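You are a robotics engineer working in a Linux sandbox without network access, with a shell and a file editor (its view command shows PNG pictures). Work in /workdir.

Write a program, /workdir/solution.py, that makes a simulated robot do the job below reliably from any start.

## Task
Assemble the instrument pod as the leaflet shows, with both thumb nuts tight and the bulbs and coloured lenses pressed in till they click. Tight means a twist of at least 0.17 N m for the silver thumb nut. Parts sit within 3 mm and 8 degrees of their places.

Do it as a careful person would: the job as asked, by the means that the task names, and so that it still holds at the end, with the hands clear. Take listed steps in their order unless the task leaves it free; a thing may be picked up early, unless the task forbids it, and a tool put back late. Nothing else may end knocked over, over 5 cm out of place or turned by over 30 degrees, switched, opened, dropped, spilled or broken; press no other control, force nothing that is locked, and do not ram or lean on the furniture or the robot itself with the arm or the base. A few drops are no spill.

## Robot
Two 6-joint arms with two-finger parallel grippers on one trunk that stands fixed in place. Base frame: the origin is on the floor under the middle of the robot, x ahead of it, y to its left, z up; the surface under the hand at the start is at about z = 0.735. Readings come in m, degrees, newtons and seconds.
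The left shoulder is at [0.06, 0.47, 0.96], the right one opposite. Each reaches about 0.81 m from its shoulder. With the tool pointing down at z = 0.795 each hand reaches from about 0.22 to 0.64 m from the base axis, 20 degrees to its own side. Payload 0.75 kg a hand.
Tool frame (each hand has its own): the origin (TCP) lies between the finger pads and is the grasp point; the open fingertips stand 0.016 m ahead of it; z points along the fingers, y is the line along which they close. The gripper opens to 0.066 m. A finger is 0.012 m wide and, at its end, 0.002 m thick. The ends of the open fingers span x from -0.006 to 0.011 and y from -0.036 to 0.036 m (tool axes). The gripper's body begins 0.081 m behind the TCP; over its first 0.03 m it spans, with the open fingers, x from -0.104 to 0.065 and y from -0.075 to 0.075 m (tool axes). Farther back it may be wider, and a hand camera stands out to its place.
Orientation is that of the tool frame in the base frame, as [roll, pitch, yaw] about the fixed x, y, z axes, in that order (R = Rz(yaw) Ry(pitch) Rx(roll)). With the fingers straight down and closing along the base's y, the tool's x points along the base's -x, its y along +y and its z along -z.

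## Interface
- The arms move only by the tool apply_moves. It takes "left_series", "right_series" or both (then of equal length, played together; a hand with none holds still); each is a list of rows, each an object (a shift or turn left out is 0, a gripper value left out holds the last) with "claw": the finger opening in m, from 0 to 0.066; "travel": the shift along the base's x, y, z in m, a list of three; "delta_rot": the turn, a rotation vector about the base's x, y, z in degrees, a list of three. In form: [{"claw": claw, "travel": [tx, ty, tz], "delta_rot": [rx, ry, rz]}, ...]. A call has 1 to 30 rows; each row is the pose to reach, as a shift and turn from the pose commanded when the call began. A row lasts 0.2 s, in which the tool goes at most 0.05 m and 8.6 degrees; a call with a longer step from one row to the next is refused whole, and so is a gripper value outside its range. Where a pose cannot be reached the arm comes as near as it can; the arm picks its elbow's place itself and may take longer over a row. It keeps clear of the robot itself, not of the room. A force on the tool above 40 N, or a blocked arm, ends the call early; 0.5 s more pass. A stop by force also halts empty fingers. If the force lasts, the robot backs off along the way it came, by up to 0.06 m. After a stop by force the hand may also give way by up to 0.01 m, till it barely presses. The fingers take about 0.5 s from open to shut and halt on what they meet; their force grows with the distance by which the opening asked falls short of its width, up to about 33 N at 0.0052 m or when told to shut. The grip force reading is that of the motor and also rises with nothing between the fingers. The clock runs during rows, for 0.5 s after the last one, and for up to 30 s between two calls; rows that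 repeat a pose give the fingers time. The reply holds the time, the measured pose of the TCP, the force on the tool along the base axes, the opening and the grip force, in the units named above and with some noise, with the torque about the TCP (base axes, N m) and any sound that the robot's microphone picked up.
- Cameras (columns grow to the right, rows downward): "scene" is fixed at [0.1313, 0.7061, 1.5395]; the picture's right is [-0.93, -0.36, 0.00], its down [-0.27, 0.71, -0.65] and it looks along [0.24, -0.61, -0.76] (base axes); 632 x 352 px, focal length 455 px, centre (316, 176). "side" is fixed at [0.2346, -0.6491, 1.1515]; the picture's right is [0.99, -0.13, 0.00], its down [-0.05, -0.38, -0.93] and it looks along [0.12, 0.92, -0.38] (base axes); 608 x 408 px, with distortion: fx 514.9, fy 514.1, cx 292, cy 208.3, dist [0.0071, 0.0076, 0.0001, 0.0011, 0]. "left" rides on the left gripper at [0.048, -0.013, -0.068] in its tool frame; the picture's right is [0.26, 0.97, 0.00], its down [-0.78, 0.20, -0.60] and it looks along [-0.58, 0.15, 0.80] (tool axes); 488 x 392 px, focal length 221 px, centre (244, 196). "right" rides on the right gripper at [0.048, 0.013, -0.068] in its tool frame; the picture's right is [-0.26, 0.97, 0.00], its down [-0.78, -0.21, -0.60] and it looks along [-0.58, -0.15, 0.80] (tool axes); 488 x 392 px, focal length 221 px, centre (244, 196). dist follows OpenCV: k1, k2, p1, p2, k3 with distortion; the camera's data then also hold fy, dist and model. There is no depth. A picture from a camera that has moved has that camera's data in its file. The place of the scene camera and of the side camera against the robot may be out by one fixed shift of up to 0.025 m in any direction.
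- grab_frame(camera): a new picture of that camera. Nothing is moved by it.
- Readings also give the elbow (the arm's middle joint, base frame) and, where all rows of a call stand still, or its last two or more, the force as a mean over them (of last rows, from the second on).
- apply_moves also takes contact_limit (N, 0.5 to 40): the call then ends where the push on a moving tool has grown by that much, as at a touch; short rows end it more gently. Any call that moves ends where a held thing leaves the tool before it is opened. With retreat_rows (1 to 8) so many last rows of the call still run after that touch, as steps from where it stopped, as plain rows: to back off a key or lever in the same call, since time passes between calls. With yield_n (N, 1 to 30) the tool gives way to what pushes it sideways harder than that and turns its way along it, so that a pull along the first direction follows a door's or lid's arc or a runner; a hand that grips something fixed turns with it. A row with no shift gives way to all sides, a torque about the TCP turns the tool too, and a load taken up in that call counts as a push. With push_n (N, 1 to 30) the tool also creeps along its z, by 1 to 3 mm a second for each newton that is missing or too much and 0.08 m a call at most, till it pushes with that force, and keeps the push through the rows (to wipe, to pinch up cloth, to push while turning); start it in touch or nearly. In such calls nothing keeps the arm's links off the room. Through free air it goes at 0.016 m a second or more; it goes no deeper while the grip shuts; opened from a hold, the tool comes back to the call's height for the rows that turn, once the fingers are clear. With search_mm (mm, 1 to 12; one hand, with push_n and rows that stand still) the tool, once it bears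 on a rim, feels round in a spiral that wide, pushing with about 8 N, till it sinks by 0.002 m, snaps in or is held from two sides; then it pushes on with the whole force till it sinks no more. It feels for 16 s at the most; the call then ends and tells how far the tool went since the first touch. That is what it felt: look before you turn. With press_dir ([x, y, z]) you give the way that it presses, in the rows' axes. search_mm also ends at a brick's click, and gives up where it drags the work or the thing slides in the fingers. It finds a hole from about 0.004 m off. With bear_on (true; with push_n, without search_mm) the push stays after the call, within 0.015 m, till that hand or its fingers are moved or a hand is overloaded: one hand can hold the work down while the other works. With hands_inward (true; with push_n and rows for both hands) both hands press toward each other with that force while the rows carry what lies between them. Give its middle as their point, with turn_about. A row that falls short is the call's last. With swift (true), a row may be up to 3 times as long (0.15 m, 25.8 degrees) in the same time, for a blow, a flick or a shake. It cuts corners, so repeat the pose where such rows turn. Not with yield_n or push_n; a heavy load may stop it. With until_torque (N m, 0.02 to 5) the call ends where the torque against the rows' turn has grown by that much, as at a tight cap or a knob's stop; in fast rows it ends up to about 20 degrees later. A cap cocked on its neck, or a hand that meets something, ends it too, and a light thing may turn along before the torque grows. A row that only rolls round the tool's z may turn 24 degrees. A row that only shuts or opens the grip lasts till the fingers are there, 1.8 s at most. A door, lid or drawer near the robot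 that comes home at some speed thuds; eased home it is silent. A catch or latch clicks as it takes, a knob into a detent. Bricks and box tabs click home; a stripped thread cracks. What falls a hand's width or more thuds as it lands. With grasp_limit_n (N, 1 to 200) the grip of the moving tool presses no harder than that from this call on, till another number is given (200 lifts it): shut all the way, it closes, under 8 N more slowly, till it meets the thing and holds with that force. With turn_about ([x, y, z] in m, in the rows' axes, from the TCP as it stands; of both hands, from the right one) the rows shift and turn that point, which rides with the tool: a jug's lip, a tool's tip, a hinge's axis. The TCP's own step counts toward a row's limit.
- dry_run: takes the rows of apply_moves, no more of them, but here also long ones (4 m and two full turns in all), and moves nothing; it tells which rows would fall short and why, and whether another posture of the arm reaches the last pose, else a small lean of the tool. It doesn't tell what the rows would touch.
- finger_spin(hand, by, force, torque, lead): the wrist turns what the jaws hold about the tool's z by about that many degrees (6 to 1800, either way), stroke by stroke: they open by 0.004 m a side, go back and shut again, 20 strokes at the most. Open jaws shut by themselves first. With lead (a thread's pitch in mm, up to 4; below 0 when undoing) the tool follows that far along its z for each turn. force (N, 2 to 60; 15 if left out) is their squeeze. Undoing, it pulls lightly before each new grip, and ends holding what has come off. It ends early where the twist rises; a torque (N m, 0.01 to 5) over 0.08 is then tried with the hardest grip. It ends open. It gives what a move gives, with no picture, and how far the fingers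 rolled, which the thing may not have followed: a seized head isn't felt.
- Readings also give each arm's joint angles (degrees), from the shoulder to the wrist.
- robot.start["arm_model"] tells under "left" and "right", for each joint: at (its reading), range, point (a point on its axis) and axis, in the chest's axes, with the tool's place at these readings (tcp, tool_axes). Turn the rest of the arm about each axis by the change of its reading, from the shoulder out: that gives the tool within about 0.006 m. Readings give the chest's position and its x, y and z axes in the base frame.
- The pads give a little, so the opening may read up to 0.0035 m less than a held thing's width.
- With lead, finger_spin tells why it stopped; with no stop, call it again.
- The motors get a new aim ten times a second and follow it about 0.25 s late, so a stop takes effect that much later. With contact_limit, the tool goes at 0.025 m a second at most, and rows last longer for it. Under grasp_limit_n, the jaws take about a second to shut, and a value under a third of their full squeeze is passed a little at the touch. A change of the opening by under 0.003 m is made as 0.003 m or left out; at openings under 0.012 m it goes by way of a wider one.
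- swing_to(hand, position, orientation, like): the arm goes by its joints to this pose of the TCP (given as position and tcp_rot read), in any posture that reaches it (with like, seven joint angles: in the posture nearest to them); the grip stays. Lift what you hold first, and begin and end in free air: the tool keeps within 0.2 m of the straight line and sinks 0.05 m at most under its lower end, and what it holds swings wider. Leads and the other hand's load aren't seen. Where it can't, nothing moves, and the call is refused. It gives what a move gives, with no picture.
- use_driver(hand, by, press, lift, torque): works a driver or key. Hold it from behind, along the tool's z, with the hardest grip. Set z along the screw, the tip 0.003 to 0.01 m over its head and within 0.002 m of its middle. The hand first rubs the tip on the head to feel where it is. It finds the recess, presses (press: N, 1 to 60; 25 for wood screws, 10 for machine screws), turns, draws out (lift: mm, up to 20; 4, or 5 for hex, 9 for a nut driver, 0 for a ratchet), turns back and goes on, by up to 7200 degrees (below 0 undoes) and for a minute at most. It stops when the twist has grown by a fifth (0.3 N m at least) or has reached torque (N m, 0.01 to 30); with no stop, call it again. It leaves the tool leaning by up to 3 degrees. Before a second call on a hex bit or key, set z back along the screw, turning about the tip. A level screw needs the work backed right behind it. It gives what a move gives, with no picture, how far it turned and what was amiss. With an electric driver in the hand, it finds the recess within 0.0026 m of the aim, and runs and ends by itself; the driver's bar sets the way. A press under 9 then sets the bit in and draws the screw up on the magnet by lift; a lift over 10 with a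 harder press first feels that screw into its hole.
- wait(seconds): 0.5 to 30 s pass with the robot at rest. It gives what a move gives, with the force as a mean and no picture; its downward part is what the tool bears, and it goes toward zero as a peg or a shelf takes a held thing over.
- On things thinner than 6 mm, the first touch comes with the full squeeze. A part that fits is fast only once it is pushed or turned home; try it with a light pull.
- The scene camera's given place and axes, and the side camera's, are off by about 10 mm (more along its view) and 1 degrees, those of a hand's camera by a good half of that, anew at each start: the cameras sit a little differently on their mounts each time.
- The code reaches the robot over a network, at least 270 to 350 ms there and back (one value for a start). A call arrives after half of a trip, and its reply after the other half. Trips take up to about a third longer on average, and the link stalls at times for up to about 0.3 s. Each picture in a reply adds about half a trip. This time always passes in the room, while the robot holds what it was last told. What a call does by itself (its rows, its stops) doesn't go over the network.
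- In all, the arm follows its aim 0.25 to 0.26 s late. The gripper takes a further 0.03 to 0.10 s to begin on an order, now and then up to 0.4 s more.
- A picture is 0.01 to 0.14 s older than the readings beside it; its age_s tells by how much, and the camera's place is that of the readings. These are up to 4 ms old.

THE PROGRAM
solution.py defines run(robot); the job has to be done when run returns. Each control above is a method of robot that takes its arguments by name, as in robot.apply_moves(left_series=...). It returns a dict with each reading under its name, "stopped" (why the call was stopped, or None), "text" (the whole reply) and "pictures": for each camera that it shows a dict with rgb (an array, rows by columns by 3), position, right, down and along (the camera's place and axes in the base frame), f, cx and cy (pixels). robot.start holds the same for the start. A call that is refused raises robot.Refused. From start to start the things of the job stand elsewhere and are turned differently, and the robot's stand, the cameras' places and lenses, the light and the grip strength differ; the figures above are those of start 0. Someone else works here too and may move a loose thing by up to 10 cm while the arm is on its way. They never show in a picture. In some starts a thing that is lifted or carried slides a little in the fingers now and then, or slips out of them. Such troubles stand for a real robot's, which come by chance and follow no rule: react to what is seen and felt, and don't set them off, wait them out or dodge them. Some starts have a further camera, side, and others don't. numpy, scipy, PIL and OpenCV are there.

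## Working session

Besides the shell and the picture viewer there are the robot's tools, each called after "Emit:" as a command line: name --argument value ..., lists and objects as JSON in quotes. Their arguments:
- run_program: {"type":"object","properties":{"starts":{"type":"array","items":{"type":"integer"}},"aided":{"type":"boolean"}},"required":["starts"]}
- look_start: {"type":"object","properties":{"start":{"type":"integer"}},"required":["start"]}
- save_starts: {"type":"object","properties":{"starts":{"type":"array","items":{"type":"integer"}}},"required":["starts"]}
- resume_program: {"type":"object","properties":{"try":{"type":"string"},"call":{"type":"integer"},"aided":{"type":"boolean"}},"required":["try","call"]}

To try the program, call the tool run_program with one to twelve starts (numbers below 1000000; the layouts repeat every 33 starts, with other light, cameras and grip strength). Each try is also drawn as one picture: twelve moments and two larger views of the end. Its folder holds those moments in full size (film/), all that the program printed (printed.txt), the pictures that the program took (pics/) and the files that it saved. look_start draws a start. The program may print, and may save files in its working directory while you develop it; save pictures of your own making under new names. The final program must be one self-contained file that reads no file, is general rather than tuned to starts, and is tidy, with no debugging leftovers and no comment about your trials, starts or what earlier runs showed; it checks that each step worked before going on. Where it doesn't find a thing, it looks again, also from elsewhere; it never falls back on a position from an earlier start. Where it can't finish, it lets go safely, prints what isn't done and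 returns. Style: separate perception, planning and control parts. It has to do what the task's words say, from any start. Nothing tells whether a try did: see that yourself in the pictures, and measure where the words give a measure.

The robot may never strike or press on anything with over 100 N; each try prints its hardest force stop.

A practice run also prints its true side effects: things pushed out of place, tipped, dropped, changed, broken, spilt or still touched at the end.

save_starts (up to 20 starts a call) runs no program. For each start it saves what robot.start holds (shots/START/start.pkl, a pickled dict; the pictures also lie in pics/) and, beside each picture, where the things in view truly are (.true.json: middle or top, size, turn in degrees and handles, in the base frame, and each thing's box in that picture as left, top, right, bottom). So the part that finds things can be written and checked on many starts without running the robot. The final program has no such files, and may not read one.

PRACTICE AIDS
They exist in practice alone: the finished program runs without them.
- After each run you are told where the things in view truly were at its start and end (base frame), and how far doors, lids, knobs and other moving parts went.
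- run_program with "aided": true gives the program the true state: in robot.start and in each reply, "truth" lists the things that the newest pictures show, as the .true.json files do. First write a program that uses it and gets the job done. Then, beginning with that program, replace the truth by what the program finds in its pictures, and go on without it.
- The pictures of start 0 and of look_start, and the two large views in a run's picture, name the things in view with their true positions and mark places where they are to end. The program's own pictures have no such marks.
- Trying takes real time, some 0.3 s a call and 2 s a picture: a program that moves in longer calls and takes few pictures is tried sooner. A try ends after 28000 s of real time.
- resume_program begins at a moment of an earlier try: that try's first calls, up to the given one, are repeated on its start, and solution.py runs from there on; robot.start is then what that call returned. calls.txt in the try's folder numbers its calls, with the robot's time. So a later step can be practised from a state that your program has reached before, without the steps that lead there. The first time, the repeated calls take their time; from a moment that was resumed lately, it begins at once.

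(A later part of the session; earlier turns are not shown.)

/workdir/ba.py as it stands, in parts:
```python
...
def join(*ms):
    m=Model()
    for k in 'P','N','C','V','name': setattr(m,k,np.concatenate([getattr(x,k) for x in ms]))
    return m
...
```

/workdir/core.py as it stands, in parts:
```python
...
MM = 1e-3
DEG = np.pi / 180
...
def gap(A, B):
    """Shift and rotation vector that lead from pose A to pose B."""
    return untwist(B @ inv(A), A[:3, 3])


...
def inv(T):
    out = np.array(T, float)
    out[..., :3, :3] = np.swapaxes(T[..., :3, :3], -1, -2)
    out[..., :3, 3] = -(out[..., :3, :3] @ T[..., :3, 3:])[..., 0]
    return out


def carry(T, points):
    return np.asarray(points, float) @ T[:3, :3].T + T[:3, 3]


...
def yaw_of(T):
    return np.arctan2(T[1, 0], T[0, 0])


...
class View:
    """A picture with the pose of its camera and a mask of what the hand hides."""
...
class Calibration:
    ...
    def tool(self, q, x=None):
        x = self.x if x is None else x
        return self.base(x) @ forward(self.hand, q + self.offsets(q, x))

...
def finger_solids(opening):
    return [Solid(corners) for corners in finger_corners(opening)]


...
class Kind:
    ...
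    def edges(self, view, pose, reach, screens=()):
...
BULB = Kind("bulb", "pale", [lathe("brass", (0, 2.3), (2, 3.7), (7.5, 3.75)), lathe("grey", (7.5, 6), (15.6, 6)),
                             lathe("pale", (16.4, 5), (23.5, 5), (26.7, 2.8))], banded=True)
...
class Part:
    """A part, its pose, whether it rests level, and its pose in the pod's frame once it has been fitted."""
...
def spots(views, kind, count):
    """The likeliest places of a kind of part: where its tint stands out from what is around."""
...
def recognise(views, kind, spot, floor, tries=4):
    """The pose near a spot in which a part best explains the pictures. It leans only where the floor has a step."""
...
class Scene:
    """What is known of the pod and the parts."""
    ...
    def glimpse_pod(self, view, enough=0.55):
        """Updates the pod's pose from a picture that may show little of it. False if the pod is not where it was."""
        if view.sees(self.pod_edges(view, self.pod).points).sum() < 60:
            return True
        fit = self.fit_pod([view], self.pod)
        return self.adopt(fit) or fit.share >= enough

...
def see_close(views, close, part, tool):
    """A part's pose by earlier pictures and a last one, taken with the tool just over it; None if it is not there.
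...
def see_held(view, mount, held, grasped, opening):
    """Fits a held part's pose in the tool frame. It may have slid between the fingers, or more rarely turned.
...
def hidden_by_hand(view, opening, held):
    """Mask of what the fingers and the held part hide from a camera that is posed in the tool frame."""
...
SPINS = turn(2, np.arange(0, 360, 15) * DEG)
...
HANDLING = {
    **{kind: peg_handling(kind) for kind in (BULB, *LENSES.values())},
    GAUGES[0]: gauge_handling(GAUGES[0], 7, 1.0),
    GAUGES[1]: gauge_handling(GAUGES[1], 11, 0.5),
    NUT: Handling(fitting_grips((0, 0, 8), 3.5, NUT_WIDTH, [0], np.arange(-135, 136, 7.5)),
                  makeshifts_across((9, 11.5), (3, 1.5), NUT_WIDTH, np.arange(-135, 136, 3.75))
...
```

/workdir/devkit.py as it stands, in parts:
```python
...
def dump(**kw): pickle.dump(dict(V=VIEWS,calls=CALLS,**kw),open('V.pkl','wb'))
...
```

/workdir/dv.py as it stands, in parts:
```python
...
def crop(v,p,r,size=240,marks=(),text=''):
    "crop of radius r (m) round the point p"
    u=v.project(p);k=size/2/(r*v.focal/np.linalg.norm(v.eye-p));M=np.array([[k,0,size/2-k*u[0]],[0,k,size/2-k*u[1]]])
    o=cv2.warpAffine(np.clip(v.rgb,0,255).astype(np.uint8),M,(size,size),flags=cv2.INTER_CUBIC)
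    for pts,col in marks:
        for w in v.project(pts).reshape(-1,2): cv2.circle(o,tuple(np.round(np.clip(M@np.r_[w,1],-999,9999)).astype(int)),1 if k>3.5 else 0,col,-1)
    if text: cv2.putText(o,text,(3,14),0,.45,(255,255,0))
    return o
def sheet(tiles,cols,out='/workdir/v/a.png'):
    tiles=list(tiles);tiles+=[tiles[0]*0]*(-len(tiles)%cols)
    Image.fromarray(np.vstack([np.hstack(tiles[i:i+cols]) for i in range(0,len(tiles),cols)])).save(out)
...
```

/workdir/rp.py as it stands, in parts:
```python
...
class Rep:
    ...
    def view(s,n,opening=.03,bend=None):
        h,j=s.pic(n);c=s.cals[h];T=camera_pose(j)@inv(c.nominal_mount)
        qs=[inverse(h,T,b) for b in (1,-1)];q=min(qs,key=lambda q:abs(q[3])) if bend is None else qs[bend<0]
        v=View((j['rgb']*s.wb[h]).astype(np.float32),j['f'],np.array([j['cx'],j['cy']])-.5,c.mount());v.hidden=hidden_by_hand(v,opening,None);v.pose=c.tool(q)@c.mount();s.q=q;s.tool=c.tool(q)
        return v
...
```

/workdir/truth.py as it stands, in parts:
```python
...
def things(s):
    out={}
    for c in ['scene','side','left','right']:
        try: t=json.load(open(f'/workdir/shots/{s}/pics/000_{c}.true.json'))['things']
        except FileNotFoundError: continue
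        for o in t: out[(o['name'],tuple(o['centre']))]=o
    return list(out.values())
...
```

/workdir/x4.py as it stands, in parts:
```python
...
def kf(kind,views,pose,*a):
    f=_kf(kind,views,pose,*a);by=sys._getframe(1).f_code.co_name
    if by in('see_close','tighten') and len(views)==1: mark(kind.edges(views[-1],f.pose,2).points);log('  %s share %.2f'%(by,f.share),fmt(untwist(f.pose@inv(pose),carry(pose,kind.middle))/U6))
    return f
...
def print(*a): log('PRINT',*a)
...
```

View /workdir/v/a.png

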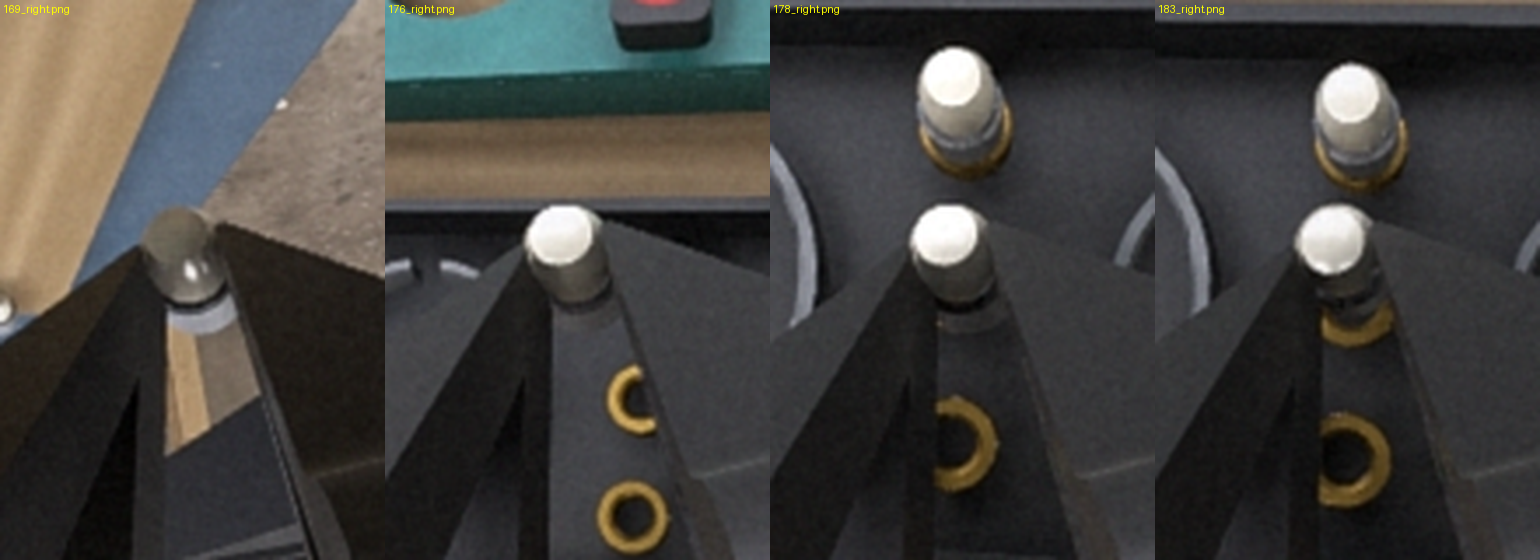

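```bash
cd /workdir && sed -n 1,330p src/f_planning.py
```

```text
# ======================================================================================
# Planning: room for the hand
# ======================================================================================

HAND_BODY = [box_corners((-28, 34), (-76, 76), (-112, -70)), box_corners((20, 66), (-28, 28), (-92, -60)),
             box_corners((-106, -20), (-24, 24), (-152, -98)), box_corners((-36, 36), (-36, 36), (-235, -110))]
BODY_FACES = [faces(corners) for corners in HAND_BODY]
FINGER_FACES = faces(FINGER_HULL * MM)
HAND_BALLS = MM * np.array([
    (3, 35, 10, 8), (3, -35, 10, 8), (3, 42, -30, 24), (3, -42, -30, 24), (3, 45, -90, 34), (3, -45, -90, 34),
    (45, 0, -78, 36), (-78, 0, -125, 34), (0, 0, -140, 40), (0, 0, -190, 40)])
KEEP_OUT_FRONT = 0.177
STAND_NORMALS = turn(2, np.linspace(0, 90, 6) * DEG)[:, :2, 0].T
ARM_GAP = 0.02
FINGERTIPS = np.array([3.6, 0, 15.6]) * MM
SAFE_HEIGHT = 0.068
TUCKED = np.array([0, -15, 110, 0, 0, 0]) * DEG


def wall(outline, bottom, top):
    """Points (m) on an upright wall that follows an outline (mm)."""
    return np.vstack([np.c_[outline[0], np.full(len(outline[0]), z)] for z in np.arange(top, bottom, -9.0)]) * MM


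def lattice(x, y, z, step):
    return np.array(list(itertools.product(*(np.arange(a, b + 1, step) for a, b in (x, y, z))))) * MM


def fixed_obstacles():
    """The racks, the board's edge, and the room taken by the leaflet and the things at the table's ends."""
    leaflet = lattice((0, 0), (-330, 330), (20, 280), 22)
    leaflet[:, 0] = 0.215 + 0.5 * leaflet[:, 2]
    racks = [wall(rounded_box(x, y, *RACK_HALF, 1, 3), 2, 10) for x, y, _ in RACKS]
    return np.vstack([*racks, wall(rounded_box(*BOARD, 1, 3), -1, 0), leaflet,
                      lattice((60, 330), (440, 530), (40, 130), 30), lattice((200, 350), (-510, -420), (20, 110), 30)])


FIXED_OBSTACLES = fixed_obstacles()
TALL_OBSTACLES = FIXED_OBSTACLES[FIXED_OBSTACLES[:, 2] > 0.015]


def ground_under(points):
    """The height of the table, the board or a rack under some points."""
    on_rack = np.min([box_distance(points, x, y, *RACK_HALF) for x, y, _ in RACKS], 0) < -1.5
    return np.where(on_rack, 10 * MM, floor_height(points))


def clearance(poses, opening, obstacles):
    """Least distance of the fingers and of the hand's body from the obstacles or the floor, for each pose."""
    poses = np.asarray(poses).reshape(-1, 4, 4)
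    result = np.zeros((2, len(poses)))
    middles = poses[:, :3, 3] - 0.1 * poses[:, :3, 2]
    near = np.all((obstacles > middles.min(0) - 0.17) & (obstacles < middles.max(0) + 0.17), 1)
    points = np.c_[obstacles[near], np.ones(near.sum())].astype(np.float32).T
    for k, T in enumerate(poses):
        local = inv(T).astype(np.float32) @ points
        local = local[:, (abs(local[0] + 0.02) < 0.11) & (abs(local[1]) < 0.1) & (abs(local[2] + 0.1) < 0.14)]
        body = min((F @ local).max(0).min(initial=1) for F in BODY_FACES)
        local[1] = abs(local[1]) - opening / 2
        fingers = (FINGER_FACES @ local).max(0).min(initial=1)
        for row, (room, corners) in enumerate(((fingers, finger_corners(opening)), (body, HAND_BODY))):
            corners = carry(T, np.vstack(corners))
            result[row, k] = min(room, (corners[:, 2] - ground_under(corners)).min())
    return result


def arm_balls(hand, q):
    """The middles of balls round the hand and the forearm, in the robot's frame."""
    frames = joint_frames(hand, q)
    elbow, wrist, tool = frames[2][..., None, :3, 3], frames[3][..., None, :3, 3], frames[-1]
    forearm = wrist + (elbow - wrist) * np.linspace(0.2, 1, 5)[:, None]
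    return np.concatenate([placed(tool, HAND_BALLS[:, :3]), forearm], -2)


def arms_apart(balls, others):
    """For each posture of one arm, its least distance from the other arm in any of its postures."""
    radii = np.r_[HAND_BALLS[:, 3], [0.05] * 5]
    distances = cdist(balls.reshape(-1, 3), others.reshape(-1, 3)) - np.resize(radii, others.size // 3)
    return (distances.min(1).reshape(balls.shape[:-1]) - radii).min(-1)


def stand_room(tools, front, opening):
    """Distance of the hand from the edge of the robot's stand, for tool poses in the arm's frame."""
    return np.min([((placed(tools, corners)[..., ::2] - (front, STAND_TOP + 3 * MM)) @ STAND_NORMALS).min(-2).max(-1)
                   for corners in (*finger_corners(opening), *HAND_BODY)], 0)


def body_room(calibration, q, opening):
    """Room to spare between the hand and the robot itself: truly, and by the readings, which the robot goes by."""
    read, true = forward(calibration.hand, q), inv(calibration.base()) @ calibration.tool(q)
    around = placed(read, HAND_BALLS[:, :3]) - shoulder(calibration.hand)
    around[..., 2] = np.maximum(around[..., 2] - 0.05, 0)
    return np.min([stand_room(read, KEEP_OUT_FRONT, opening),
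                   stand_room(true, calibration.stand_front + 2 * MM, opening),
                   (np.linalg.norm(around, axis=-1) - 0.112 - HAND_BALLS[:, 3]).min(-1)], 0)


def strain(calibration, q, opening, spare=0.0):
    """How awkward postures are: near a limit, the straight elbow or wrist, or the robot. Inf if impossible."""
    margin = np.minimum(q - JOINT_LIMITS[:, 0], JOINT_LIMITS[:, 1] - q).min(-1)
    stretch, bend, room = q[..., 2], abs(calibration.wrist_bend(q)), np.zeros(margin.shape)
    possible = (margin > 1.5 * DEG) & (stretch > 22 * DEG) & (bend > 10 * DEG)
    room[possible] = body_room(calibration, q[possible], opening) - spare
    cost = (ramp(margin, 25 * DEG, 4 * DEG) ** 2 + 2 * (margin < 4 * DEG) + 2 * ramp(margin, 4 * DEG, 1.5 * DEG)
            + 3 * ramp(stretch, 55 * DEG, 22 * DEG) ** 2 + 3 * ramp(bend, 35 * DEG, 10 * DEG) ** 2
            + 2 * ramp(room, 0.025, 0) ** 2)
    return np.where(room > 0, cost, np.inf)


def postures(calibration, poses, opening, lift=0.0, spare=0.0):
    """For each pose the easier of the arm's two postures, and its strain there and on a lift from there."""
    options = []
    for bend in (1, -1):
        q = [calibration.joints(shift(h * Z) @ poses, bend) for h in sorted({0.0, lift})]
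        steady = abs(q[-1] - q[0]).max(-1) < 45 * DEG
        cost = np.max([strain(calibration, p, opening, spare) for p in q], 0)
        options.append((q[0], np.where(steady, cost + 0.3 * ramp(abs(q[0][..., 3]), 60 * DEG, 170 * DEG), np.inf)))
    (q_a, cost_a), (q_b, cost_b) = options
    return np.where((cost_a <= cost_b)[..., None], q_a, q_b), np.minimum(cost_a, cost_b)


def heading_to(calibration, point):
    d = point - calibration.shoulder()
    return np.arctan2(d[1], d[0])


def viewpoints(calibration, start, target, distance, yaw, tilt, opening, load):
    """Postures, the best first, in which the camera sees the target clear of the fingers and the stand.

    The yaw is counted from the arm's own heading to the target.
    """
    yaws, tilts = (a.ravel() * DEG for a in np.meshgrid(np.arange(-40, 41, 10), np.arange(-30, 31, 5)))
    spot = carry(calibration.mount(), distance * unit(np.array([0, -0.36, 1])))
    poses = tool_pose(target, heading_to(calibration, target) + yaw + yaws, tilt + tilts) @ shift(-spot)
    poses = shift(np.maximum(SAFE_HEIGHT - lowest(poses, opening, load), 0)[:, None] * Z) @ poses
    q, cost = postures(calibration, poses, opening, spare=0.012)
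    cost = 0.3 * cost + (yaws / (25 * DEG)) ** 2 + (tilts / (15 * DEG)) ** 2
    cost += 0.2 * np.nan_to_num(abs(q - start).max(1))
    if target[2] < SAFE_HEIGHT:
        cost[calibration.past_stand((poses @ calibration.mount())[:, :3, 3], target) < 0.01] = np.inf
    cost[clearance(poses, opening, TALL_OBSTACLES).min(0) < 0.015] = np.inf
    order = np.argsort(cost)[:25]
    return q[order[np.isfinite(cost[order])]]


def lowest(poses, opening, load):
    """Height of the lowest point of the hand and its load (corners in the tool frame)."""
    corners = np.vstack([*finger_corners(opening), *HAND_BODY, load])
    return (poses[..., 2, :3] @ corners.T).min(-1) + poses[..., 2, 3]


def overhead(pose, opening, load):
    """The pose straight above the given one at which the hand and its load pass over everything."""
    return shift(max(SAFE_HEIGHT - lowest(pose, opening, load), 0) * Z) @ pose


def with_crossings(stops):
    """Adds two stops wherever the wrist passes through straight, between which only the wrist bends."""
    result = stops[:1]
    for a, b in zip(stops, stops[1:]):
        if a[4] * b[4] < 0:
            middle = a + (b - a) * a[4] / (a[4] - b[4])
            result += [middle + np.sign(q[4]) * 4 * DEG * np.eye(6)[4] for q in (a, b)]
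        result.append(b)
    return result


def roomy(room):
    """Whether a way keeps a finger's width of room, or about as much as it has at its ends."""
    return room.min() >= min(room[0], room[-1], 0.012) - 2 * MM


def route(calibration, start, goal, opening, load, other_arm):
    """Joint waypoints between which the hand and its load stay in free air; None if there are none."""
    floor = min(SAFE_HEIGHT, *lowest(calibration.tool(np.array([start, goal])), opening, load)) - 4 * MM
    for retreat in (0, 0.15, 0.3, 0.6, 1):
        ends = [q + retreat * (TUCKED - q) * (0, 1, 1, 0, 0, 0) for q in (start, goal)]
        stops = [start, *ends, goal] if retreat else [start, goal]
        stops = with_crossings(stops) if len(load) else stops
        path = np.vstack([np.linspace(a, b, 2 + int(abs(b - a).max() / (6 * DEG))) for a, b in zip(stops, stops[1:])])
        poses, apart = calibration.tool(path), arms_apart(arm_balls(calibration.hand, path), other_arm)
        if (lowest(poses, opening, load).min() >= floor and apart.min() >= min(apart[0] - 2 * MM, ARM_GAP)
                and roomy(body_room(calibration, path, opening))
                and roomy(clearance(poses, opening, TALL_OBSTACLES).min(0))):
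            return stops[1:]
    return None


# ======================================================================================
# Planning: which hand takes a part how, and where it is set down on the way if need be
# ======================================================================================

SPINS = turn(2, np.arange(0, 360, 15) * DEG)
APPROACH = 0.07
STOP_COST = 1.5
NUT_WIDTH = 24.5 * MM


@dataclass(eq=False)
class Grip:
    """A way to hold a part: the tool's pose in its frame, its width there, and the costs of taking and fitting it so.

    The open hand comes down at the approach pose; if that is askew, the part lines up as the fingers shut.
    """
    tool: np.ndarray
    approach: np.ndarray
    width: float
    taking: float
    fitting: float = np.inf


@dataclass
class Handling:
    """The grips for a kind of part, makeshift ones for tight spots, how it can rest on a level top, and its weight."""
    grips: list
    makeshifts: list
    rests: list
    weight: float


def grip_at(point, bite, azimuth=0, pitch=0, aside=0):
    """The tool's pose in a part's frame when the fingertips reach past a point by the bite (mm, degrees)."""
    tips = tool_pose(np.array(point) * MM, azimuth * DEG, pitch * DEG) @ shift(np.array([aside, 0, bite]) * MM)
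    return tips @ shift(-FINGERTIPS)


def fitting_grips(point, bite, width, azimuths, pitches):
    """At the seat the camera should look down on the part, which it does at a negative pitch."""
    return [Grip(*[grip_at(point, bite, azimuth, pitch)] * 2, width, 0,
                 0.3 * ((pitch + 15) / 45) ** 2 + 2 * ramp(pitch, 0, 30) if abs(pitch) <= 55 else np.inf)
            for azimuth in azimuths for pitch in pitches]


def makeshifts_across(heights, bites, width, pitches, skews=(0,), cost=0.6, waist=None):
    """Grips across a part's axis; the shallower and the more askew, the less sure.

    Fingertips that don't reach past the height of the part's waist tend to squeeze it out, above all when askew.
    """
    grips = []
    for z, bite, pitch, skew in itertools.product(heights, bites, pitches, skews):
        tool = grip_at((0, 0, z), bite, 0, pitch)
        shallow = ramp(bite - (z - waist) * np.cos(pitch * DEG), 2.5, -1) if waist else 0
        grips.append(Grip(tool, shift(z * MM * Z) @ turn(0, skew * DEG) @ shift(-z * MM * Z) @ tool, width,
                          cost + 0.3 * (bites[0] - bite) + 0.5 * shallow + abs(skew) / 30 * (1 + 2 * shallow)))
    return grips


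def makeshifts_along(kind, bites):
    """Grips from end to end."""
    return [Grip(*[shift(kind.middle) @ turn(0, np.pi / 2) @ grip_at(0 * Z, bite, azimuth, 0, aside)] * 2, kind.height,
                 0.8 + 0.3 * (bites[0] - bite) + abs(aside) / 6)
            for azimuth in (0, 180) for bite in bites for aside in (0, 3, -3)]


def peg_handling(kind):
    """Fingers that shut on the stem may catch the head's rim instead, so that grip's width lies between the two.

    A peg may be put down head first and aslant, since it then topples onto its side.
    """
    head, pitches = 2 * kind.radius, np.r_[-165, -142.5:-44:7.5, 45:143:7.5, 165, 180]
    makeshifts = (makeshifts_across((10, 16), (2, 0.5), head, pitches, (0, 20, -20, 40, -40), waist=11.5)
                  + makeshifts_across((0,), (5, 3.5, 2), head - 2.4 * MM, pitches[abs(pitches) > 90], cost=1.8)
                  + makeshifts_along(kind, (2.5, 1)))
    aslant = settled(kind, (turn(1, 130 * DEG) @ shift(-kind.middle))[None], floor_height)[0]
    return Handling(fitting_grips((0, 0, 14.5), 2, head, [0], np.arange(-150, 151, 7.5)), makeshifts,
                    [kind.lying, aslant], 0.05)


def gauge_handling(kind, bite, weight):
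    width, azimuths = 2 * kind.radius, np.arange(0, 360, 15)
    return Handling(fitting_grips((0, 0, 26), bite, width, azimuths, np.arange(-45, 46, 15)), [], [np.eye(4)], weight)


HANDLING = {
    **{kind: peg_handling(kind) for kind in (BULB, *LENSES.values())},
    GAUGES[0]: gauge_handling(GAUGES[0], 7, 1.0),
    GAUGES[1]: gauge_handling(GAUGES[1], 11, 0.5),
    NUT: Handling(fitting_grips((0, 0, 8), 3.5, NUT_WIDTH, [0], np.arange(-135, 136, 7.5)),
                  makeshifts_across((9, 11.5), (3, 1.5), NUT_WIDTH, np.arange(-135, 136, 3.75))
                  + makeshifts_across((4.5,), (3, 1.5), NUT_WIDTH, np.r_[-135:-89:7.5, 90:136:7.5])
                  + makeshifts_along(NUT, (-2, -5)), [np.eye(4), NUT.lying], 0.3),
    FASCIA: Handling(fitting_grips((*BAR[:2], 25), 3, 2 * BAR[3] * MM, [0, 180], np.arange(-45, 46, 7.5)), [],
                     [np.eye(4)], 1.0),
}


def pod_skin():
    studs = [wall(circle(x, y, r, 8), bottom, top) for x, y in STUDS for r, bottom, top in ((3, 30, 50), (6, 5, 30))]
    rings = [wall(circle(0, y, outer - 1, 50), 11, 11.7) for y, _, outer in GAUGE_RINGS]
    sockets = [wall(circle(x, y, 7, 14), 10, SOCKET_TOP) for x, y in SOCKETS]
    rim = [wall(rounded_box(0, 0, 43 - d, 112 - d, 27 - d, 3), bottom, POD_RIM) for d, bottom in ((0, 2), (3, 17))]
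    return np.vstack([*studs, *rings, *sockets, *rim, lattice((-36, 36), (-100, 100), (3, 3), 6)])


POD_SKIN = pod_skin()


def obstacles_for(scene, part):
    """Points on everything but the given part."""
    return np.vstack([FIXED_OBSTACLES, carry(scene.pod, POD_SKIN),
                      *(carry(p.pose, p.kind.skin) for p in scene.parts if p is not part)])


def shutting_room(tool, width, opening, obstacles):
    """Least distance of the obstacles from the space that the fingers pass through as they shut on a part."""
    swept = faces(np.vstack([finger_corners(width)[0], finger_corners(opening)[0]]))
    local = carry(inv(tool), obstacles[np.linalg.norm(obstacles - tool[:3, 3], axis=1) < 0.1])
    local[:, 1] = abs(local[:, 1])
    return (local @ swept[:, :3].T + swept[:, 3]).max(1).min(initial=1)


def roomy_opening(tool, width, obstacles, skin, graze):
    """The opening with which the hand best comes down over a part's skin and shuts, and the cost of the tightness."""
    poses = shift(np.outer((0, 0.07, 0.15, 0.4, 1), APPROACH * Z)) @ tool
    best = (np.inf, None)
    for spare, cost in ((12 * MM, 0), (18 * MM, 0.2), (8 * MM, 0.3), (5 * MM, 1.2)):
        opening = min(width + spare, MAX_OPENING)
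        if cost < best[0]:
            fingers, body = clearance(poses, opening, np.vstack([obstacles, skin])).min(1)
            fingers = min(fingers, shutting_room(tool, width, opening, obstacles))
            if fingers > -graze and body > 3 * MM - graze:
                best = min(best, (cost + 4 * ramp(fingers, 1.2 * MM, -1.2 * MM) + ramp(body, 10 * MM, 0), opening))
    return best


def likeness(poses, other):
    """1 where poses equal another, falling to 0 at some 30 degrees or 4 cm from it."""
    return ramp(np.linalg.norm((poses - other) * (1, 1, 1, 20), axis=(1, 2)), 0.8, 0)
```

```bash
cd /workdir && export OMP_NUM_THREADS=1; (python3 rp.py 031_start180 & python3 rp.py 031_start186; wait) 2>&1 | tail; cat src/b_edges.py | sed -n 60,168p
```

```text
left [1.7  0.77 1.53 1.01 1.16 2.12 1.93 2.13 2.16 1.81 1.52 1.23 2.35] next (40, 'right')
right [1.01 4.3  2.61 2.15 2.24 4.2  2.28 2.46 5.   4.85 2.93 0.95 4.07 6.09] next (76, 'left')
left [4.26 2.62 2.88 2.02 1.91 2.55 8.75 3.12 3.38 1.22 1.25 2.38 2.17 2.29] next (40, 'right')
right [1.09 1.78 1.2  1.01 0.79 2.05 2.2  1.73 2.38 2.45 1.29 2.05 2.22 2.39] next (76, 'right')
    """
    points: np.ndarray
    tangents: np.ndarray
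    normals: np.ndarray
    mix: np.ndarray
    facing: np.ndarray

    def moved(self, T):
        R = T[:3, :3].T
        return Edges(carry(T, self.points), self.tangents @ R, self.normals @ R, self.mix, self.facing)

    def only(self, keep):
        return Edges(*(a[keep] for a in vars(self).values()))

    def __add__(self, other):
        return Edges(*(np.concatenate(p) for p in zip(vars(self).values(), vars(other).values())))


def joined(parts):
    return sum(parts[1:], parts[0])


def flat_edges(outline, z, mix, facing=0):
    """Edges of a level outline (mm) at height z (mm); the colour mix is higher inside it."""
    points, normals = (np.c_[a, np.zeros(len(a))] for a in outline)
    n = len(points)
    return Edges((points + z * Z) * MM, np.cross(Z, normals), normals, np.tile(mix, (n, 1)), np.full(n, facing))


def line_edges(a, b, normal, mix, n):
    """Edges along a straight line from a to b (mm)."""
    a, b = np.array(a, float), np.array(b, float)
    points = a + (b - a) * (np.arange(n)[:, None] + 0.5) / n
    return Edges(points * MM, *(np.tile(v, (n, 1)) for v in (unit(b - a), normal, mix)), np.zeros(n))


def circle(x, y, radius, n, start=0, end=360):
    a = (start + (np.arange(n) + 0.5) / n * (end - start)) * DEG
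    normals = np.c_[np.cos(a), np.sin(a)]
    return (x, y) + radius * normals, normals


def rounded_box(x, y, half_x, half_y, corner, step):
    """Outline of a rectangle with round corners, sampled about every step."""
    pieces = []
    for sign in (1, -1):
        for axis, (across, along) in enumerate(((half_x, half_y), (half_y, half_x))):
            n = max(1, round(2 * (along - corner) / step))
            t = ((np.arange(n) + 0.5) / n * 2 - 1) * (along - corner)
            normal = sign * np.eye(2)[axis]
            pieces.append((across * normal + t[:, None] * np.eye(2)[1 - axis], np.tile(normal, (n, 1))))
    for k, (sx, sy) in enumerate(((1, 1), (-1, 1), (-1, -1), (1, -1))):
        pieces.append(circle(sx * (half_x - corner), sy * (half_y - corner), corner,
                             int(1.6 * corner / step), 90 * k, 90 * k + 90))
    return np.vstack([p for p, _ in pieces]) + (x, y), np.vstack([n for _, n in pieces])


@dataclass
class Matches:
    """Edge samples matched in a picture: how far off each is (px), and how a shift would change that."""
    index: np.ndarray
    points: np.ndarray
    offset: np.ndarray
    slope: np.ndarray
    weight: np.ndarray
    expected: int

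    def rows(self, centre):
        """Change of each sample's place across its edge for a twist about the centre."""
        return np.hstack([self.slope, np.cross(self.points - centre, self.slope)])

    def good(self):
        """How many samples lie on an edge in the picture."""
        return int((abs(self.offset) < 0.8).sum())


def match_edges(view, edges, reach, least=2.5):
    """Looks for each edge sample within reach (px) of where it is expected."""
    front = ((view.eye - edges.points) * edges.normals).sum(1)
    index = np.flatnonzero(view.sees(edges.points) & (edges.facing * front >= 0))
    if not len(index):
        return Matches(index, np.zeros((0, 3)), np.zeros(0), np.zeros((0, 3)), np.zeros(0), 0)
    e = edges.only(index)
    uv = view.project(e.points)
    across = unit(view.project(e.points + 1e-4 * e.tangents) - uv)[:, ::-1] * (1, -1)
    across *= np.sign(((view.project(e.points + 1e-4 * e.normals) - uv) * across).sum(1))[:, None]
    s = np.arange(-reach - 2, reach + 2.01, 0.5)
    profile = (view.colours(uv[:, None] + across[:, None] * s[:, None]) * e.mix[:, None]).sum(2)
    fall = -2 * gaussian_filter1d(profile, 2 * max(0.6, reach / 5), axis=1, order=1)
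    peak = (fall >= np.roll(fall, 1, 1)) & (fall > np.roll(fall, -1, 1)) & (abs(s) < reach + 1)
    score = fall * peak * np.exp(-0.5 * (s / (0.8 * reach)) ** 2)
    k, n = np.clip(score.argmax(1), 1, len(s) - 2), np.arange(len(uv))
    before, top, after = fall[n, k - 1], fall[n, k], fall[n, k + 1]
    offset = s[k] + 0.25 * (before - after) / np.minimum(before - 2 * top + after, -1e-6)
    keep = (score[n, k] > 0) & (top > least)
    depth = view.local(e.points)[:, 2:]
    slope = np.c_[across * view.focal, -((uv - view.centre) * across).sum(1)] / depth @ view.pose[:3, :3].T
    return Matches(index[keep], e.points[keep], offset[keep], slope[keep],
                   np.minimum(top[keep] / 10, 1), len(index))


def robust_step(A, offset, weight, scale, prior, pull):
    """Weighted least squares that discounts outliers; prior is an information matrix pulling to pull."""
    step = np.zeros(A.shape[1])
    for width in (2 * scale, scale, scale):
        w = weight / (1 + ((offset - A @ step) / width) ** 2) / EDGE_NOISE ** 2
        information = A.T @ (A * w[:, None])
        step = np.linalg.solve(information + prior, A.T @ (w * offset) + prior @ pull)
    return step, information
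```

```bash
cd /workdir && export OMP_NUM_THREADS=1; cat > m34.py <<'E'
from rp import *
r=Rep('031_start180')
sc=Scene()
vs=[r.view(n,.03) for n in (156,158)]
tr=[t for t in truth.things(180) if 'bulb' in t['name']]
fl=floor_height
# find the bulb
best=None
for spot in spots(vs,BULB,4):
    s=recognise(vs,BULB,spot,fl,4);print(spot/MM,s.score)
    if best is None or s.score>best.score: best=s
print('bulb',carry(best.pose,BULB.middle)/MM,best.pose[:3,2])
cv=r.view(163,.024);tool=r.tool
pose=see_close(vs,cv,Part(BULB,best.pose,True),tool);print('close',carry(pose,BULB.middle)/MM,pose[:3,2])
print('tool163',tool[:3,3]/MM,tool[:3,2],tool[:3,1])
G=HANDLING[BULB].grips
from scipy.spatial.transform import Rotation as Rot
cands=[(np.linalg.norm(gap(pose@S@g.approach,tool)[3:]),k,j) for k,g in enumerate(G) for j,S in enumerate(SPINS)]
_,k,j=min(cands);print(_/DEG,np.arange(-150,151,7.5)[k],j);g=G[k]
held=Part(BULB,inv(g.tool));grasped=held.pose
mount=r.cals['right'].mount();tiles=[]
print('mount',mount[:3,3]/MM)
for n in (169,176,178,183):
    v=r.view(n,.010)
    f=see_held(v,mount,held,grasped,.010);held.pose=f.pose
    print(n,'share %.2f'%f.share,'mid',held.middle/MM,'tip',held.pose[:3,3]/MM,'axis',held.pose[:3,2],'tool',r.tool[:3,3]/MM,r.tool[:3,2],'tipW',(r.tool@held.pose)[:3,3]/MM)
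    vv=View(v.rgb,v.focal,v.centre,mount)
    e=BULB.edges(vv,held.pose,2,finger_solids(.010))
    tiles.append(crop(vv,held.middle,.018,380,[(e.points,(255,0,255))]))
    if n>170:
        v.hidden=hidden_by_hand(vv,.01,held);print('  pod',sc.glimpse_pod(v),sc.pod_as_seen[:3,3]/MM,yaw_of(sc.pod)/DEG)
sheet(tiles,4)
pickle.dump((held,grasped),open('/tmp/h.pkl','wb'))
E
python3 m34.py
```

```text
[-100.   98.    0.] 0.752615705771482
[-102.  288.    0.] 0
[ 96. 322.   0.] 0
[110. 292.   0.] 0
bulb [-101.71   99.      5.91] [ 0.48 -0.88  0.  ]
close [-101.02   98.18    5.69] [ 0.5  -0.86  0.  ]
tool163 [-97.54  93.32  44.42] [-0.3   0.53 -0.79] [-0.87 -0.49 -0.01]
0.7273683725709693 -52.5 12
mount [ 48.73  11.27 -68.39]
169 share 0.77 mid [ 2.32  0.35 16.04] tip [-8.28  0.35 24.16] axis [ 0.79 -0.   -0.61] tool [-95.29  93.39  90.27] [-0.3   0.52 -0.8 ] tipW [-106.34  111.45   75.99]
176 share 0.72 mid [ 2.61  0.63 16.06] tip [-8.    0.64 24.17] axis [ 0.79 -0.   -0.61] tool [-15.39 -12.27  89.64] [ 0.76  0.21 -0.62] tipW [-1.63 -9.13 68.44]
  pod True [-1.41 -0.32 -0.89] -0.006255816703080815
178 share 0.76 mid [ 2.56  0.68 15.95] tip [-8.05  0.69 24.05] axis [ 0.79 -0.   -0.61] tool [ -9.27 -33.89  47.32] [ 0.62  0.01 -0.79] tipW [ -0.42 -36.35  23.67]
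  pod False [-1.41 -0.32 -0.89] -0.006255816703080815
183 share 0.56 mid [ 2.59  0.98 15.08] tip [-8.01  0.99 23.19] axis [ 0.79 -0.   -0.61] tool [ -7.88 -32.94  46.97] [ 0.62  0.01 -0.78] tipW [  0.63 -35.75  24.11]
  pod False [-1.41 -0.32 -0.89] -0.006255816703080815
```

View /workdir/v/a.png

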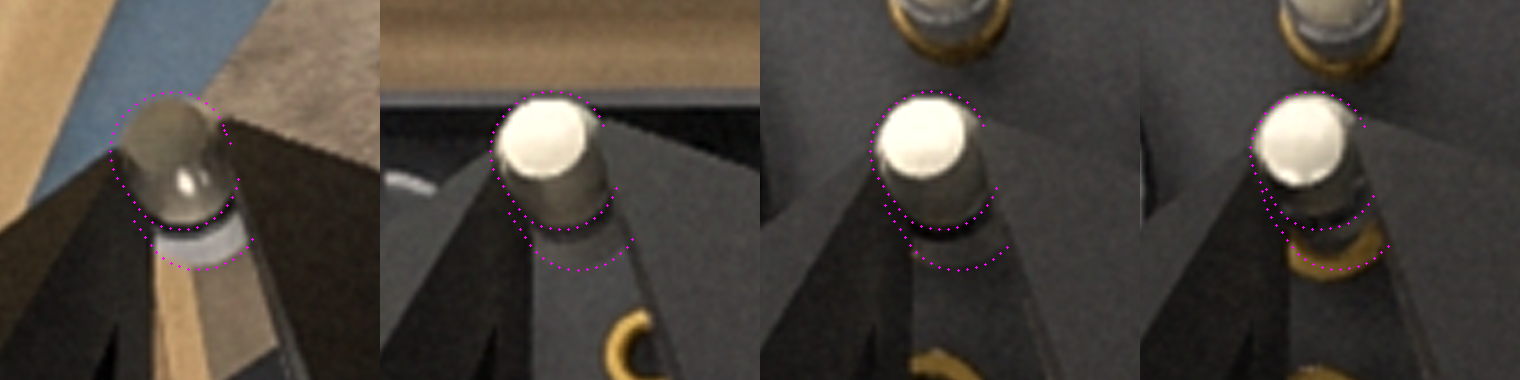

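```bash
cd /workdir && export OMP_NUM_THREADS=1; cat >> m34.py <<'E'
print('----')
for b in (1,-1):
  sc=Scene();held=Part(BULB,inv(g.tool))
  for n in (169,176,178,183,206,208):
    v=r.view(n,.010 if n<200 else .024,b)
    if n<200:
        f=see_held(v,mount,held,grasped,.010);held.pose=f.pose
    print(b,n,'q',r.q/DEG,'tool',r.tool[:3,3]/MM,r.tool[:3,2],'tipW',(r.tool@held.pose)[:3,3]/MM,(r.tool@held.pose)[:3,2])
    if n>170:
        vv=View(v.rgb,v.focal,v.centre,mount)
        if n<200: v.hidden=hidden_by_hand(vv,.01,held)
        print('  pod',sc.glimpse_pod(v),sc.pod_as_seen[:3,3]/MM,yaw_of(sc.pod)/DEG,'socket',carry(sc.pod_as_seen,np.array([0,-8,4.6])*MM)/MM)
E
python3 m34.py | sed -n '/----/,$p'; sed -n 330,460p src/f_planning.py
```

```text
----
1 169 q [  51.53   42.79   76.12   40.52   54.59 -101.54] tool [-95.29  93.39  90.27] [-0.3   0.52 -0.8 ] tipW [-106.34  111.45   75.99] [ 0.51 -0.86  0.01]
1 176 q [ 61.45  30.18 110.18 -97.94  35.01 -60.25] tool [ -4.38 -27.16  99.95] [ 0.81  0.13 -0.56] tipW [ 11.05 -25.74  79.74] [-0.06  0.04  1.  ]
  pod False [0. 0. 0.] 0.0 socket [ 0.  -8.   4.6]
1 178 q [ 58.93  35.69 101.17 -63.19  32.05 -96.33] tool [ -9.27 -33.89  47.32] [ 0.62  0.01 -0.79] tipW [ -0.42 -36.35  23.67] [0.23 0.19 0.95]
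  pod False [0. 0. 0.] 0.0 socket [ 0.  -8.   4.6]
1 183 q [ 58.97  36.01 100.76 -63.47  32.31 -96.24] tool [ -7.88 -32.94  46.97] [ 0.62  0.01 -0.78] tipW [  0.63 -35.75  24.11] [0.23 0.19 0.95]
  pod False [0. 0. 0.] 0.0 socket [ 0.  -8.   4.6]
1 206 q [ 54.07  28.11  87.68 -13.26  49.97  35.54] tool [-31.57 -17.79 128.32] [ 0.25  0.07 -0.97] tipW [-18.56 -13.37 107.97] [-0.89 -0.23  0.38]
  pod True [-4.16 -1.89 -0.93] -0.5996452547223571 socket [-4.28 -9.87  3.7 ]
1 208 q [ 43.66  27.61  88.26   7.93  49.62 -46.14] tool [ -8.66 -42.8  129.75] [ 0.07  0.25 -0.97] tipW [ -5.88 -29.31 109.42] [-0.25 -0.89  0.38]
  pod True [-4.25 -2.32 -0.72] -0.5574593489153056 socket [ -4.33 -10.3    3.91]
-1 169 q [  51.53   42.79   76.12 -139.48  -54.59   78.46] tool [-75.96 102.08  89.97] [-0.21  0.56 -0.8 ] tipW [-84.71 121.25  75.56] [ 0.45 -0.89  0.01]
-1 176 q [ 61.45  30.18 110.18  82.06 -35.01 119.75] tool [-15.39 -12.27  89.64] [ 0.76  0.21 -0.62] tipW [-1.63 -9.13 68.44] [0.01 0.   1.  ]
  pod True [-1.41 -0.32 -0.89] -0.006255816703080815 socket [-1.42 -8.3   3.73]
-1 178 q [ 58.93  35.69 101.17 116.81 -32.05  83.67] tool [-13.93 -13.32  45.29] [ 0.59  0.11 -0.8 ] tipW [ -5.59 -13.29  21.33] [0.24 0.13 0.96]
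  pod True [-0.64 -0.24 -1.11] -0.015957778924355053 socket [-0.66 -8.22  3.52]
-1 183 q [ 58.97  36.01 100.76 116.53 -32.31  83.76] tool [-12.56 -12.38  44.83] [ 0.6   0.11 -0.79] tipW [ -4.53 -12.8   21.63] [0.24 0.13 0.96]
  pod True [-1.46 -1.03 -1.04] -0.19545674923570192 socket [-1.49 -9.01  3.6 ]
-1 206 q [  54.07   28.11   87.68  166.74  -49.97 -144.46] tool [-20.41  -0.54 133.53] [ 0.3   0.15 -0.94] tipW [ -6.3    5.8  114.46] [-0.91 -0.28  0.31]
  pod False [-1.46 -1.03 -1.04] -0.19545674923570192 socket [-1.49 -9.01  3.6 ]
-1 208 q [  43.66   27.61   88.26 -172.07  -49.62  133.86] tool [  8.62 -31.74 135.06] [ 0.16  0.3  -0.94] tipW [ 13.34 -17.13 115.9 ] [-0.29 -0.91  0.3 ]
  pod False [-1.46 -1.03 -1.04] -0.19545674923570192 socket [-1.49 -9.01  3.6 ]
    return ramp(np.linalg.norm((poses - other) * (1, 1, 1, 20), axis=(1, 2)), 0.8, 0)


class Sites:
    """The costs of having each hand, with each grip, at some poses of a part. A round part is gripped at any spin.

    Where a part is to be taken from, the hand may also lean sideways and brush what is beside it. Poses like those
    in which a hand has failed before (misses, for each hand) cost more.
    """

    def __init__(self, calibrations, kind, grips, poses, obstacles, misses, taking=False):
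        self.kind, self.grips, self.poses, self.obstacles, self.taking = kind, grips, poses, obstacles, taking
        self.ways = (SPINS[:1] if kind.keyed else SPINS) @ np.array([grip.approach if taking else grip.tool
                                                                     for grip in grips])[:, None]
        roll, rise = (np.einsum("pi,gsi->pgs", poses[:, 2, :3], self.ways[..., :3, axis]) for axis in (1, 2))
        usable = np.argwhere((abs(roll) < (0.6 if taking else 0.1)) & (-rise > np.cos(61 * DEG)))
        self.costs = np.full((len(calibrations), *roll.shape), np.inf, np.float32)
        opening = min(grips[0].width + 12 * MM, MAX_OPENING)
        for batch in np.array_split(usable, 1 + len(usable) // 4000):
            pose, grip, spin = batch.T
            tools = poses[pose] @ self.ways[grip, spin]
            awkward = 0.8 * (1 + tools[:, 2, 2]) + 2 * abs(tools[:, 2, 1]) + [taking * grips[g].taking for g in grip]
            for cost, calibration, missed in zip(self.costs, calibrations, misses):
                cost[pose, grip, spin] = (postures(calibration, tools, opening, APPROACH)[1] + awkward
                                          + sum(2 * likeness(tools, miss) for miss in missed))
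        self.best = self.costs.min(-1)
        self.openings = {}

    def confirm(self, hand, pose, grip):
        """Adds the cost of tightness to the best spin; says whether that had been done already."""
        spin = self.costs[hand, pose, grip].argmin()
        if (pose, grip, spin) in self.openings:
            return True
        cost, self.openings[pose, grip, spin] = roomy_opening(
            self.poses[pose] @ self.ways[grip, spin], self.grips[grip].width, self.obstacles,
            carry(self.poses[pose], self.kind.skin), self.taking * 1.2 * MM)
        self.costs[:, pose, grip, spin] += cost
        self.best[:, pose, grip] = self.costs[:, pose, grip].min(-1)
        return False

    def best_grips(self, count):
        found = []
        while len(found) < count and np.isfinite(self.best).any():
            hand, pose, grip = np.unravel_index(self.best.argmin(), self.best.shape)
            if self.confirm(hand, pose, grip):
                found.append(self.grips[grip])
                self.best[..., grip] = np.inf
        return found

    def choice(self, hand, pose, grip):
        """The part's pose, spun to suit the grip, and the opening."""
        spin = self.costs[hand, pose, grip].argmin()
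        return self.poses[pose] @ SPINS[spin], self.openings[pose, grip, spin]


def resting_places(part, obstacles):
    """Poses in which a part can be set down in the open, and the costs of their crowding.

    Only a part that is head down may be set down so.
    """
    kind = part.kind
    rests = [rest for rest in HANDLING[kind].rests if rest[2, 2] > -0.1 or part.pose[2, 2] < -0.7]
    low = cKDTree(obstacles[obstacles[:, 2] > 0.5 * MM][:, :2])
    spots = lattice((-100, 140), (-260, 260), (0, 0), 20 if kind is FASCIA else 40)
    poses = np.array([level(p, yaw) @ rest for rest in rests for p in spots
                      for yaw in np.arange(0, 360 if kind.keyed or rest[2, 2] < 0.5 else 1, 30) * DEG])
    points = placed(poses, kind.skin[::max(1, len(kind.skin) // 150)])
    room = low.query(points[..., :2], distance_upper_bound=0.05)[0].min(1)
    return poses[room > 0.012], ramp(room[room > 0.012], 0.03, 0.012)


@dataclass
class Transfer:
    """One carry of a part: the hand by index, the grip, and the part's poses and the openings at both ends."""
    hand: int
    grip: Grip
    start: np.ndarray
    opening: float
    goal: np.ndarray
    release: float
    final: bool
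    cost: float


def cheapest_chain(start, finish, bias, least_stops, rests=None, stop_costs=0):
    """The first carry of the cheapest chain from the start to the finish, with up to two stops at the rests.

    Without a start, the part is held already. The costs of stopping are given for each rest and grip.
    """
    grips = finish.grips
    while True:
        values, stops = [finish.best[:, 0] + [grip.fitting for grip in grips]], []
        for _ in range(2 if rests else 0):
            onward = (rests.best + values[-1][:, None] + [np.inf if grip.taking else 0 for grip in grips])
            onward = onward.transpose(1, 0, 2).reshape(len(rests.poses), -1)
            via = rests.best + onward.min(1)[:, None] + stop_costs
            stops.append((via.argmin(1), onward.argmin(1)))
            values.append(via.min(1))
        total = (start.best[:, 0] if start else 0) + bias + np.array(values)
        total[:least_stops] = np.inf
        if not np.isfinite(total.min()):
            return None
        legs, hand, grip = np.unravel_index(total.argmin(), total.shape)
        chain, holder = [], (hand, grip)
        for place_for, holder_for in reversed(stops[:legs]):
            place = place_for[holder]
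            chain.append((rests, holder[0], place, holder[1]))
            holder = divmod(holder_for[place], len(grips))
            chain.append((rests, holder[0], place, holder[1]))
        chain.append((finish, holder[0], 0, holder[1]))
        if (not start or start.confirm(hand, 0, grip)) and all([sites.confirm(*key) for sites, *key in chain]):
            first = start.choice(hand, 0, grip) if start else (None, None)
            return Transfer(hand, grips[grip], *first, *chain[0][0].choice(*chain[0][1:]), legs == 0, total.min())


def plan_transfer(calibrations, part, seat, obstacles, misses, bias, held=None):
    """The first carry on a part's way to its seat. bias is a cost for each hand; held is the grip, if it is held.

    A gauge that has toppled is stood on the board first, where its dial shows how it is turned. In a makeshift grip
    a part is carried no farther than need be.
    """
    kind, pose = part.kind, part.pose
    least_stops = int(kind.keyed and pose[2, 2] < 0.5)

    def sites(grips, poses, taking=False):
        return Sites(calibrations, kind, grips, poses, obstacles, misses, taking)

    def chain(grips, *rests):
        first = np.where([held in (None, grip) for grip in grips], np.array(bias)[:, None], np.inf)
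        start = None if held else sites(grips, pose[None], True)
        return cheapest_chain(start, sites(grips, seat[None]), first, least_stops, *rests)
```

```bash
cd /workdir && grep -n "" runs/031_start186/calls.txt | awk '{print $2,$4}' | tail -1; python3 - <<'E'
import os
P='runs/031_start186/pics'
pics=sorted((int(f.split('_')[0]),f.split('_')[1][0]) for f in os.listdir(P) if f.endswith('.png'))
print(' '.join('%d%s'%p for p in pics))
E
```

```text
2210.3 swing_to
0l 0r 0s 0s 3l 6l 8l 10l 13l 15l 17l 20l 23l 25l 27l 30l 32l 35l 36l 40r 42r 45r 47r 50r 52r 55r 57r 60r 62r 64r 67r 69r 72r 73r 76r 78r 87r 93r 97r 99r 121r 123r 125r 127r 133r 139r 146r 154r 160r 167r 169r 189r 191r 195l 199l 205l 209l 215l 217l 225l 227l 233l 239l 244l 246l 269l 271l 274l 289l 291l 294l 296l 302l 309l 315l 317l 330l 332l 334l 336l 344l 351l 355l 357l 373l 375l 379r 381r 385r 392r 394r 402r 404r 408r 414r 420r 427r 429r 432r 434r 436r 439r 445r 451r 455r 457r 472r 474r 476r 478r 484r 489r 492r 494r 499r 510r 512r 521r 526l 602l 610l 621l 629l 637l 645l 655l 664l 674l 684l 694l 702l 717l 719l 722r 724r 730r 735r 737r 739r 747r 754r 761r 768r 775r 780r 787r 800r 802r 808l 813r 884r 894r 902r 911r 920r 929r 937r 945r 953r 961r 969r 979r 988r 1002r 1004r 1006r 1008r 1012r 1018r 1023r 1025r 1044r 1046r 1048r 1050r 1052r 1054r 1057r 1060l 1062l 1064l 1066l 1068l 1071r 1073r 1075r 1077r 1079r 1082l 1084l 1086l 1088l 1090l 1093r 1095r 1097r 1099r 1101r 1106l 1108l 1110l 1112l 1114l 1117r 1119r 1121r 1123r 1125r 1128l 1130l 1132l 1134l 1136l 1139r 1141r 1143r 1145r 1147r 1151l 1153l 1155l 1157l 1159l 1162r 1164r 1166r 1168r 1170r 1173l 1175l 1177l 1179l 1181l 1184r 1187r 1189r 1191r 1193r 1197l 1199l 1201l 1203l 1205l 1208r 1210r 1212r 1214r 1216r 1219l 1221l 1223l 1225l 1227l 1230r 1232r 1234r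 1236r 1238r 1241l 1243l 1245l 1247l 1249l 1252r 1254r 1256r 1258r 1260r 1263l 1265l 1267l 1269l 1272l 1275r 1277r 1279r 1281r 1283r 1286l 1288l 1290l 1292l 1294l 1297r 1299r 1301r 1303r 1305r 1308l 1310l 1312l 1314l 1316l 1319r 1321r 1323r 1325r 1327r 1331l 1333l 1335l 1337l 1339l 1342r 1344r 1346r 1348r 1350r 1353l 1355l 1357l 1360l 1362l 1365r 1367r 1369r 1371r 1373r
```

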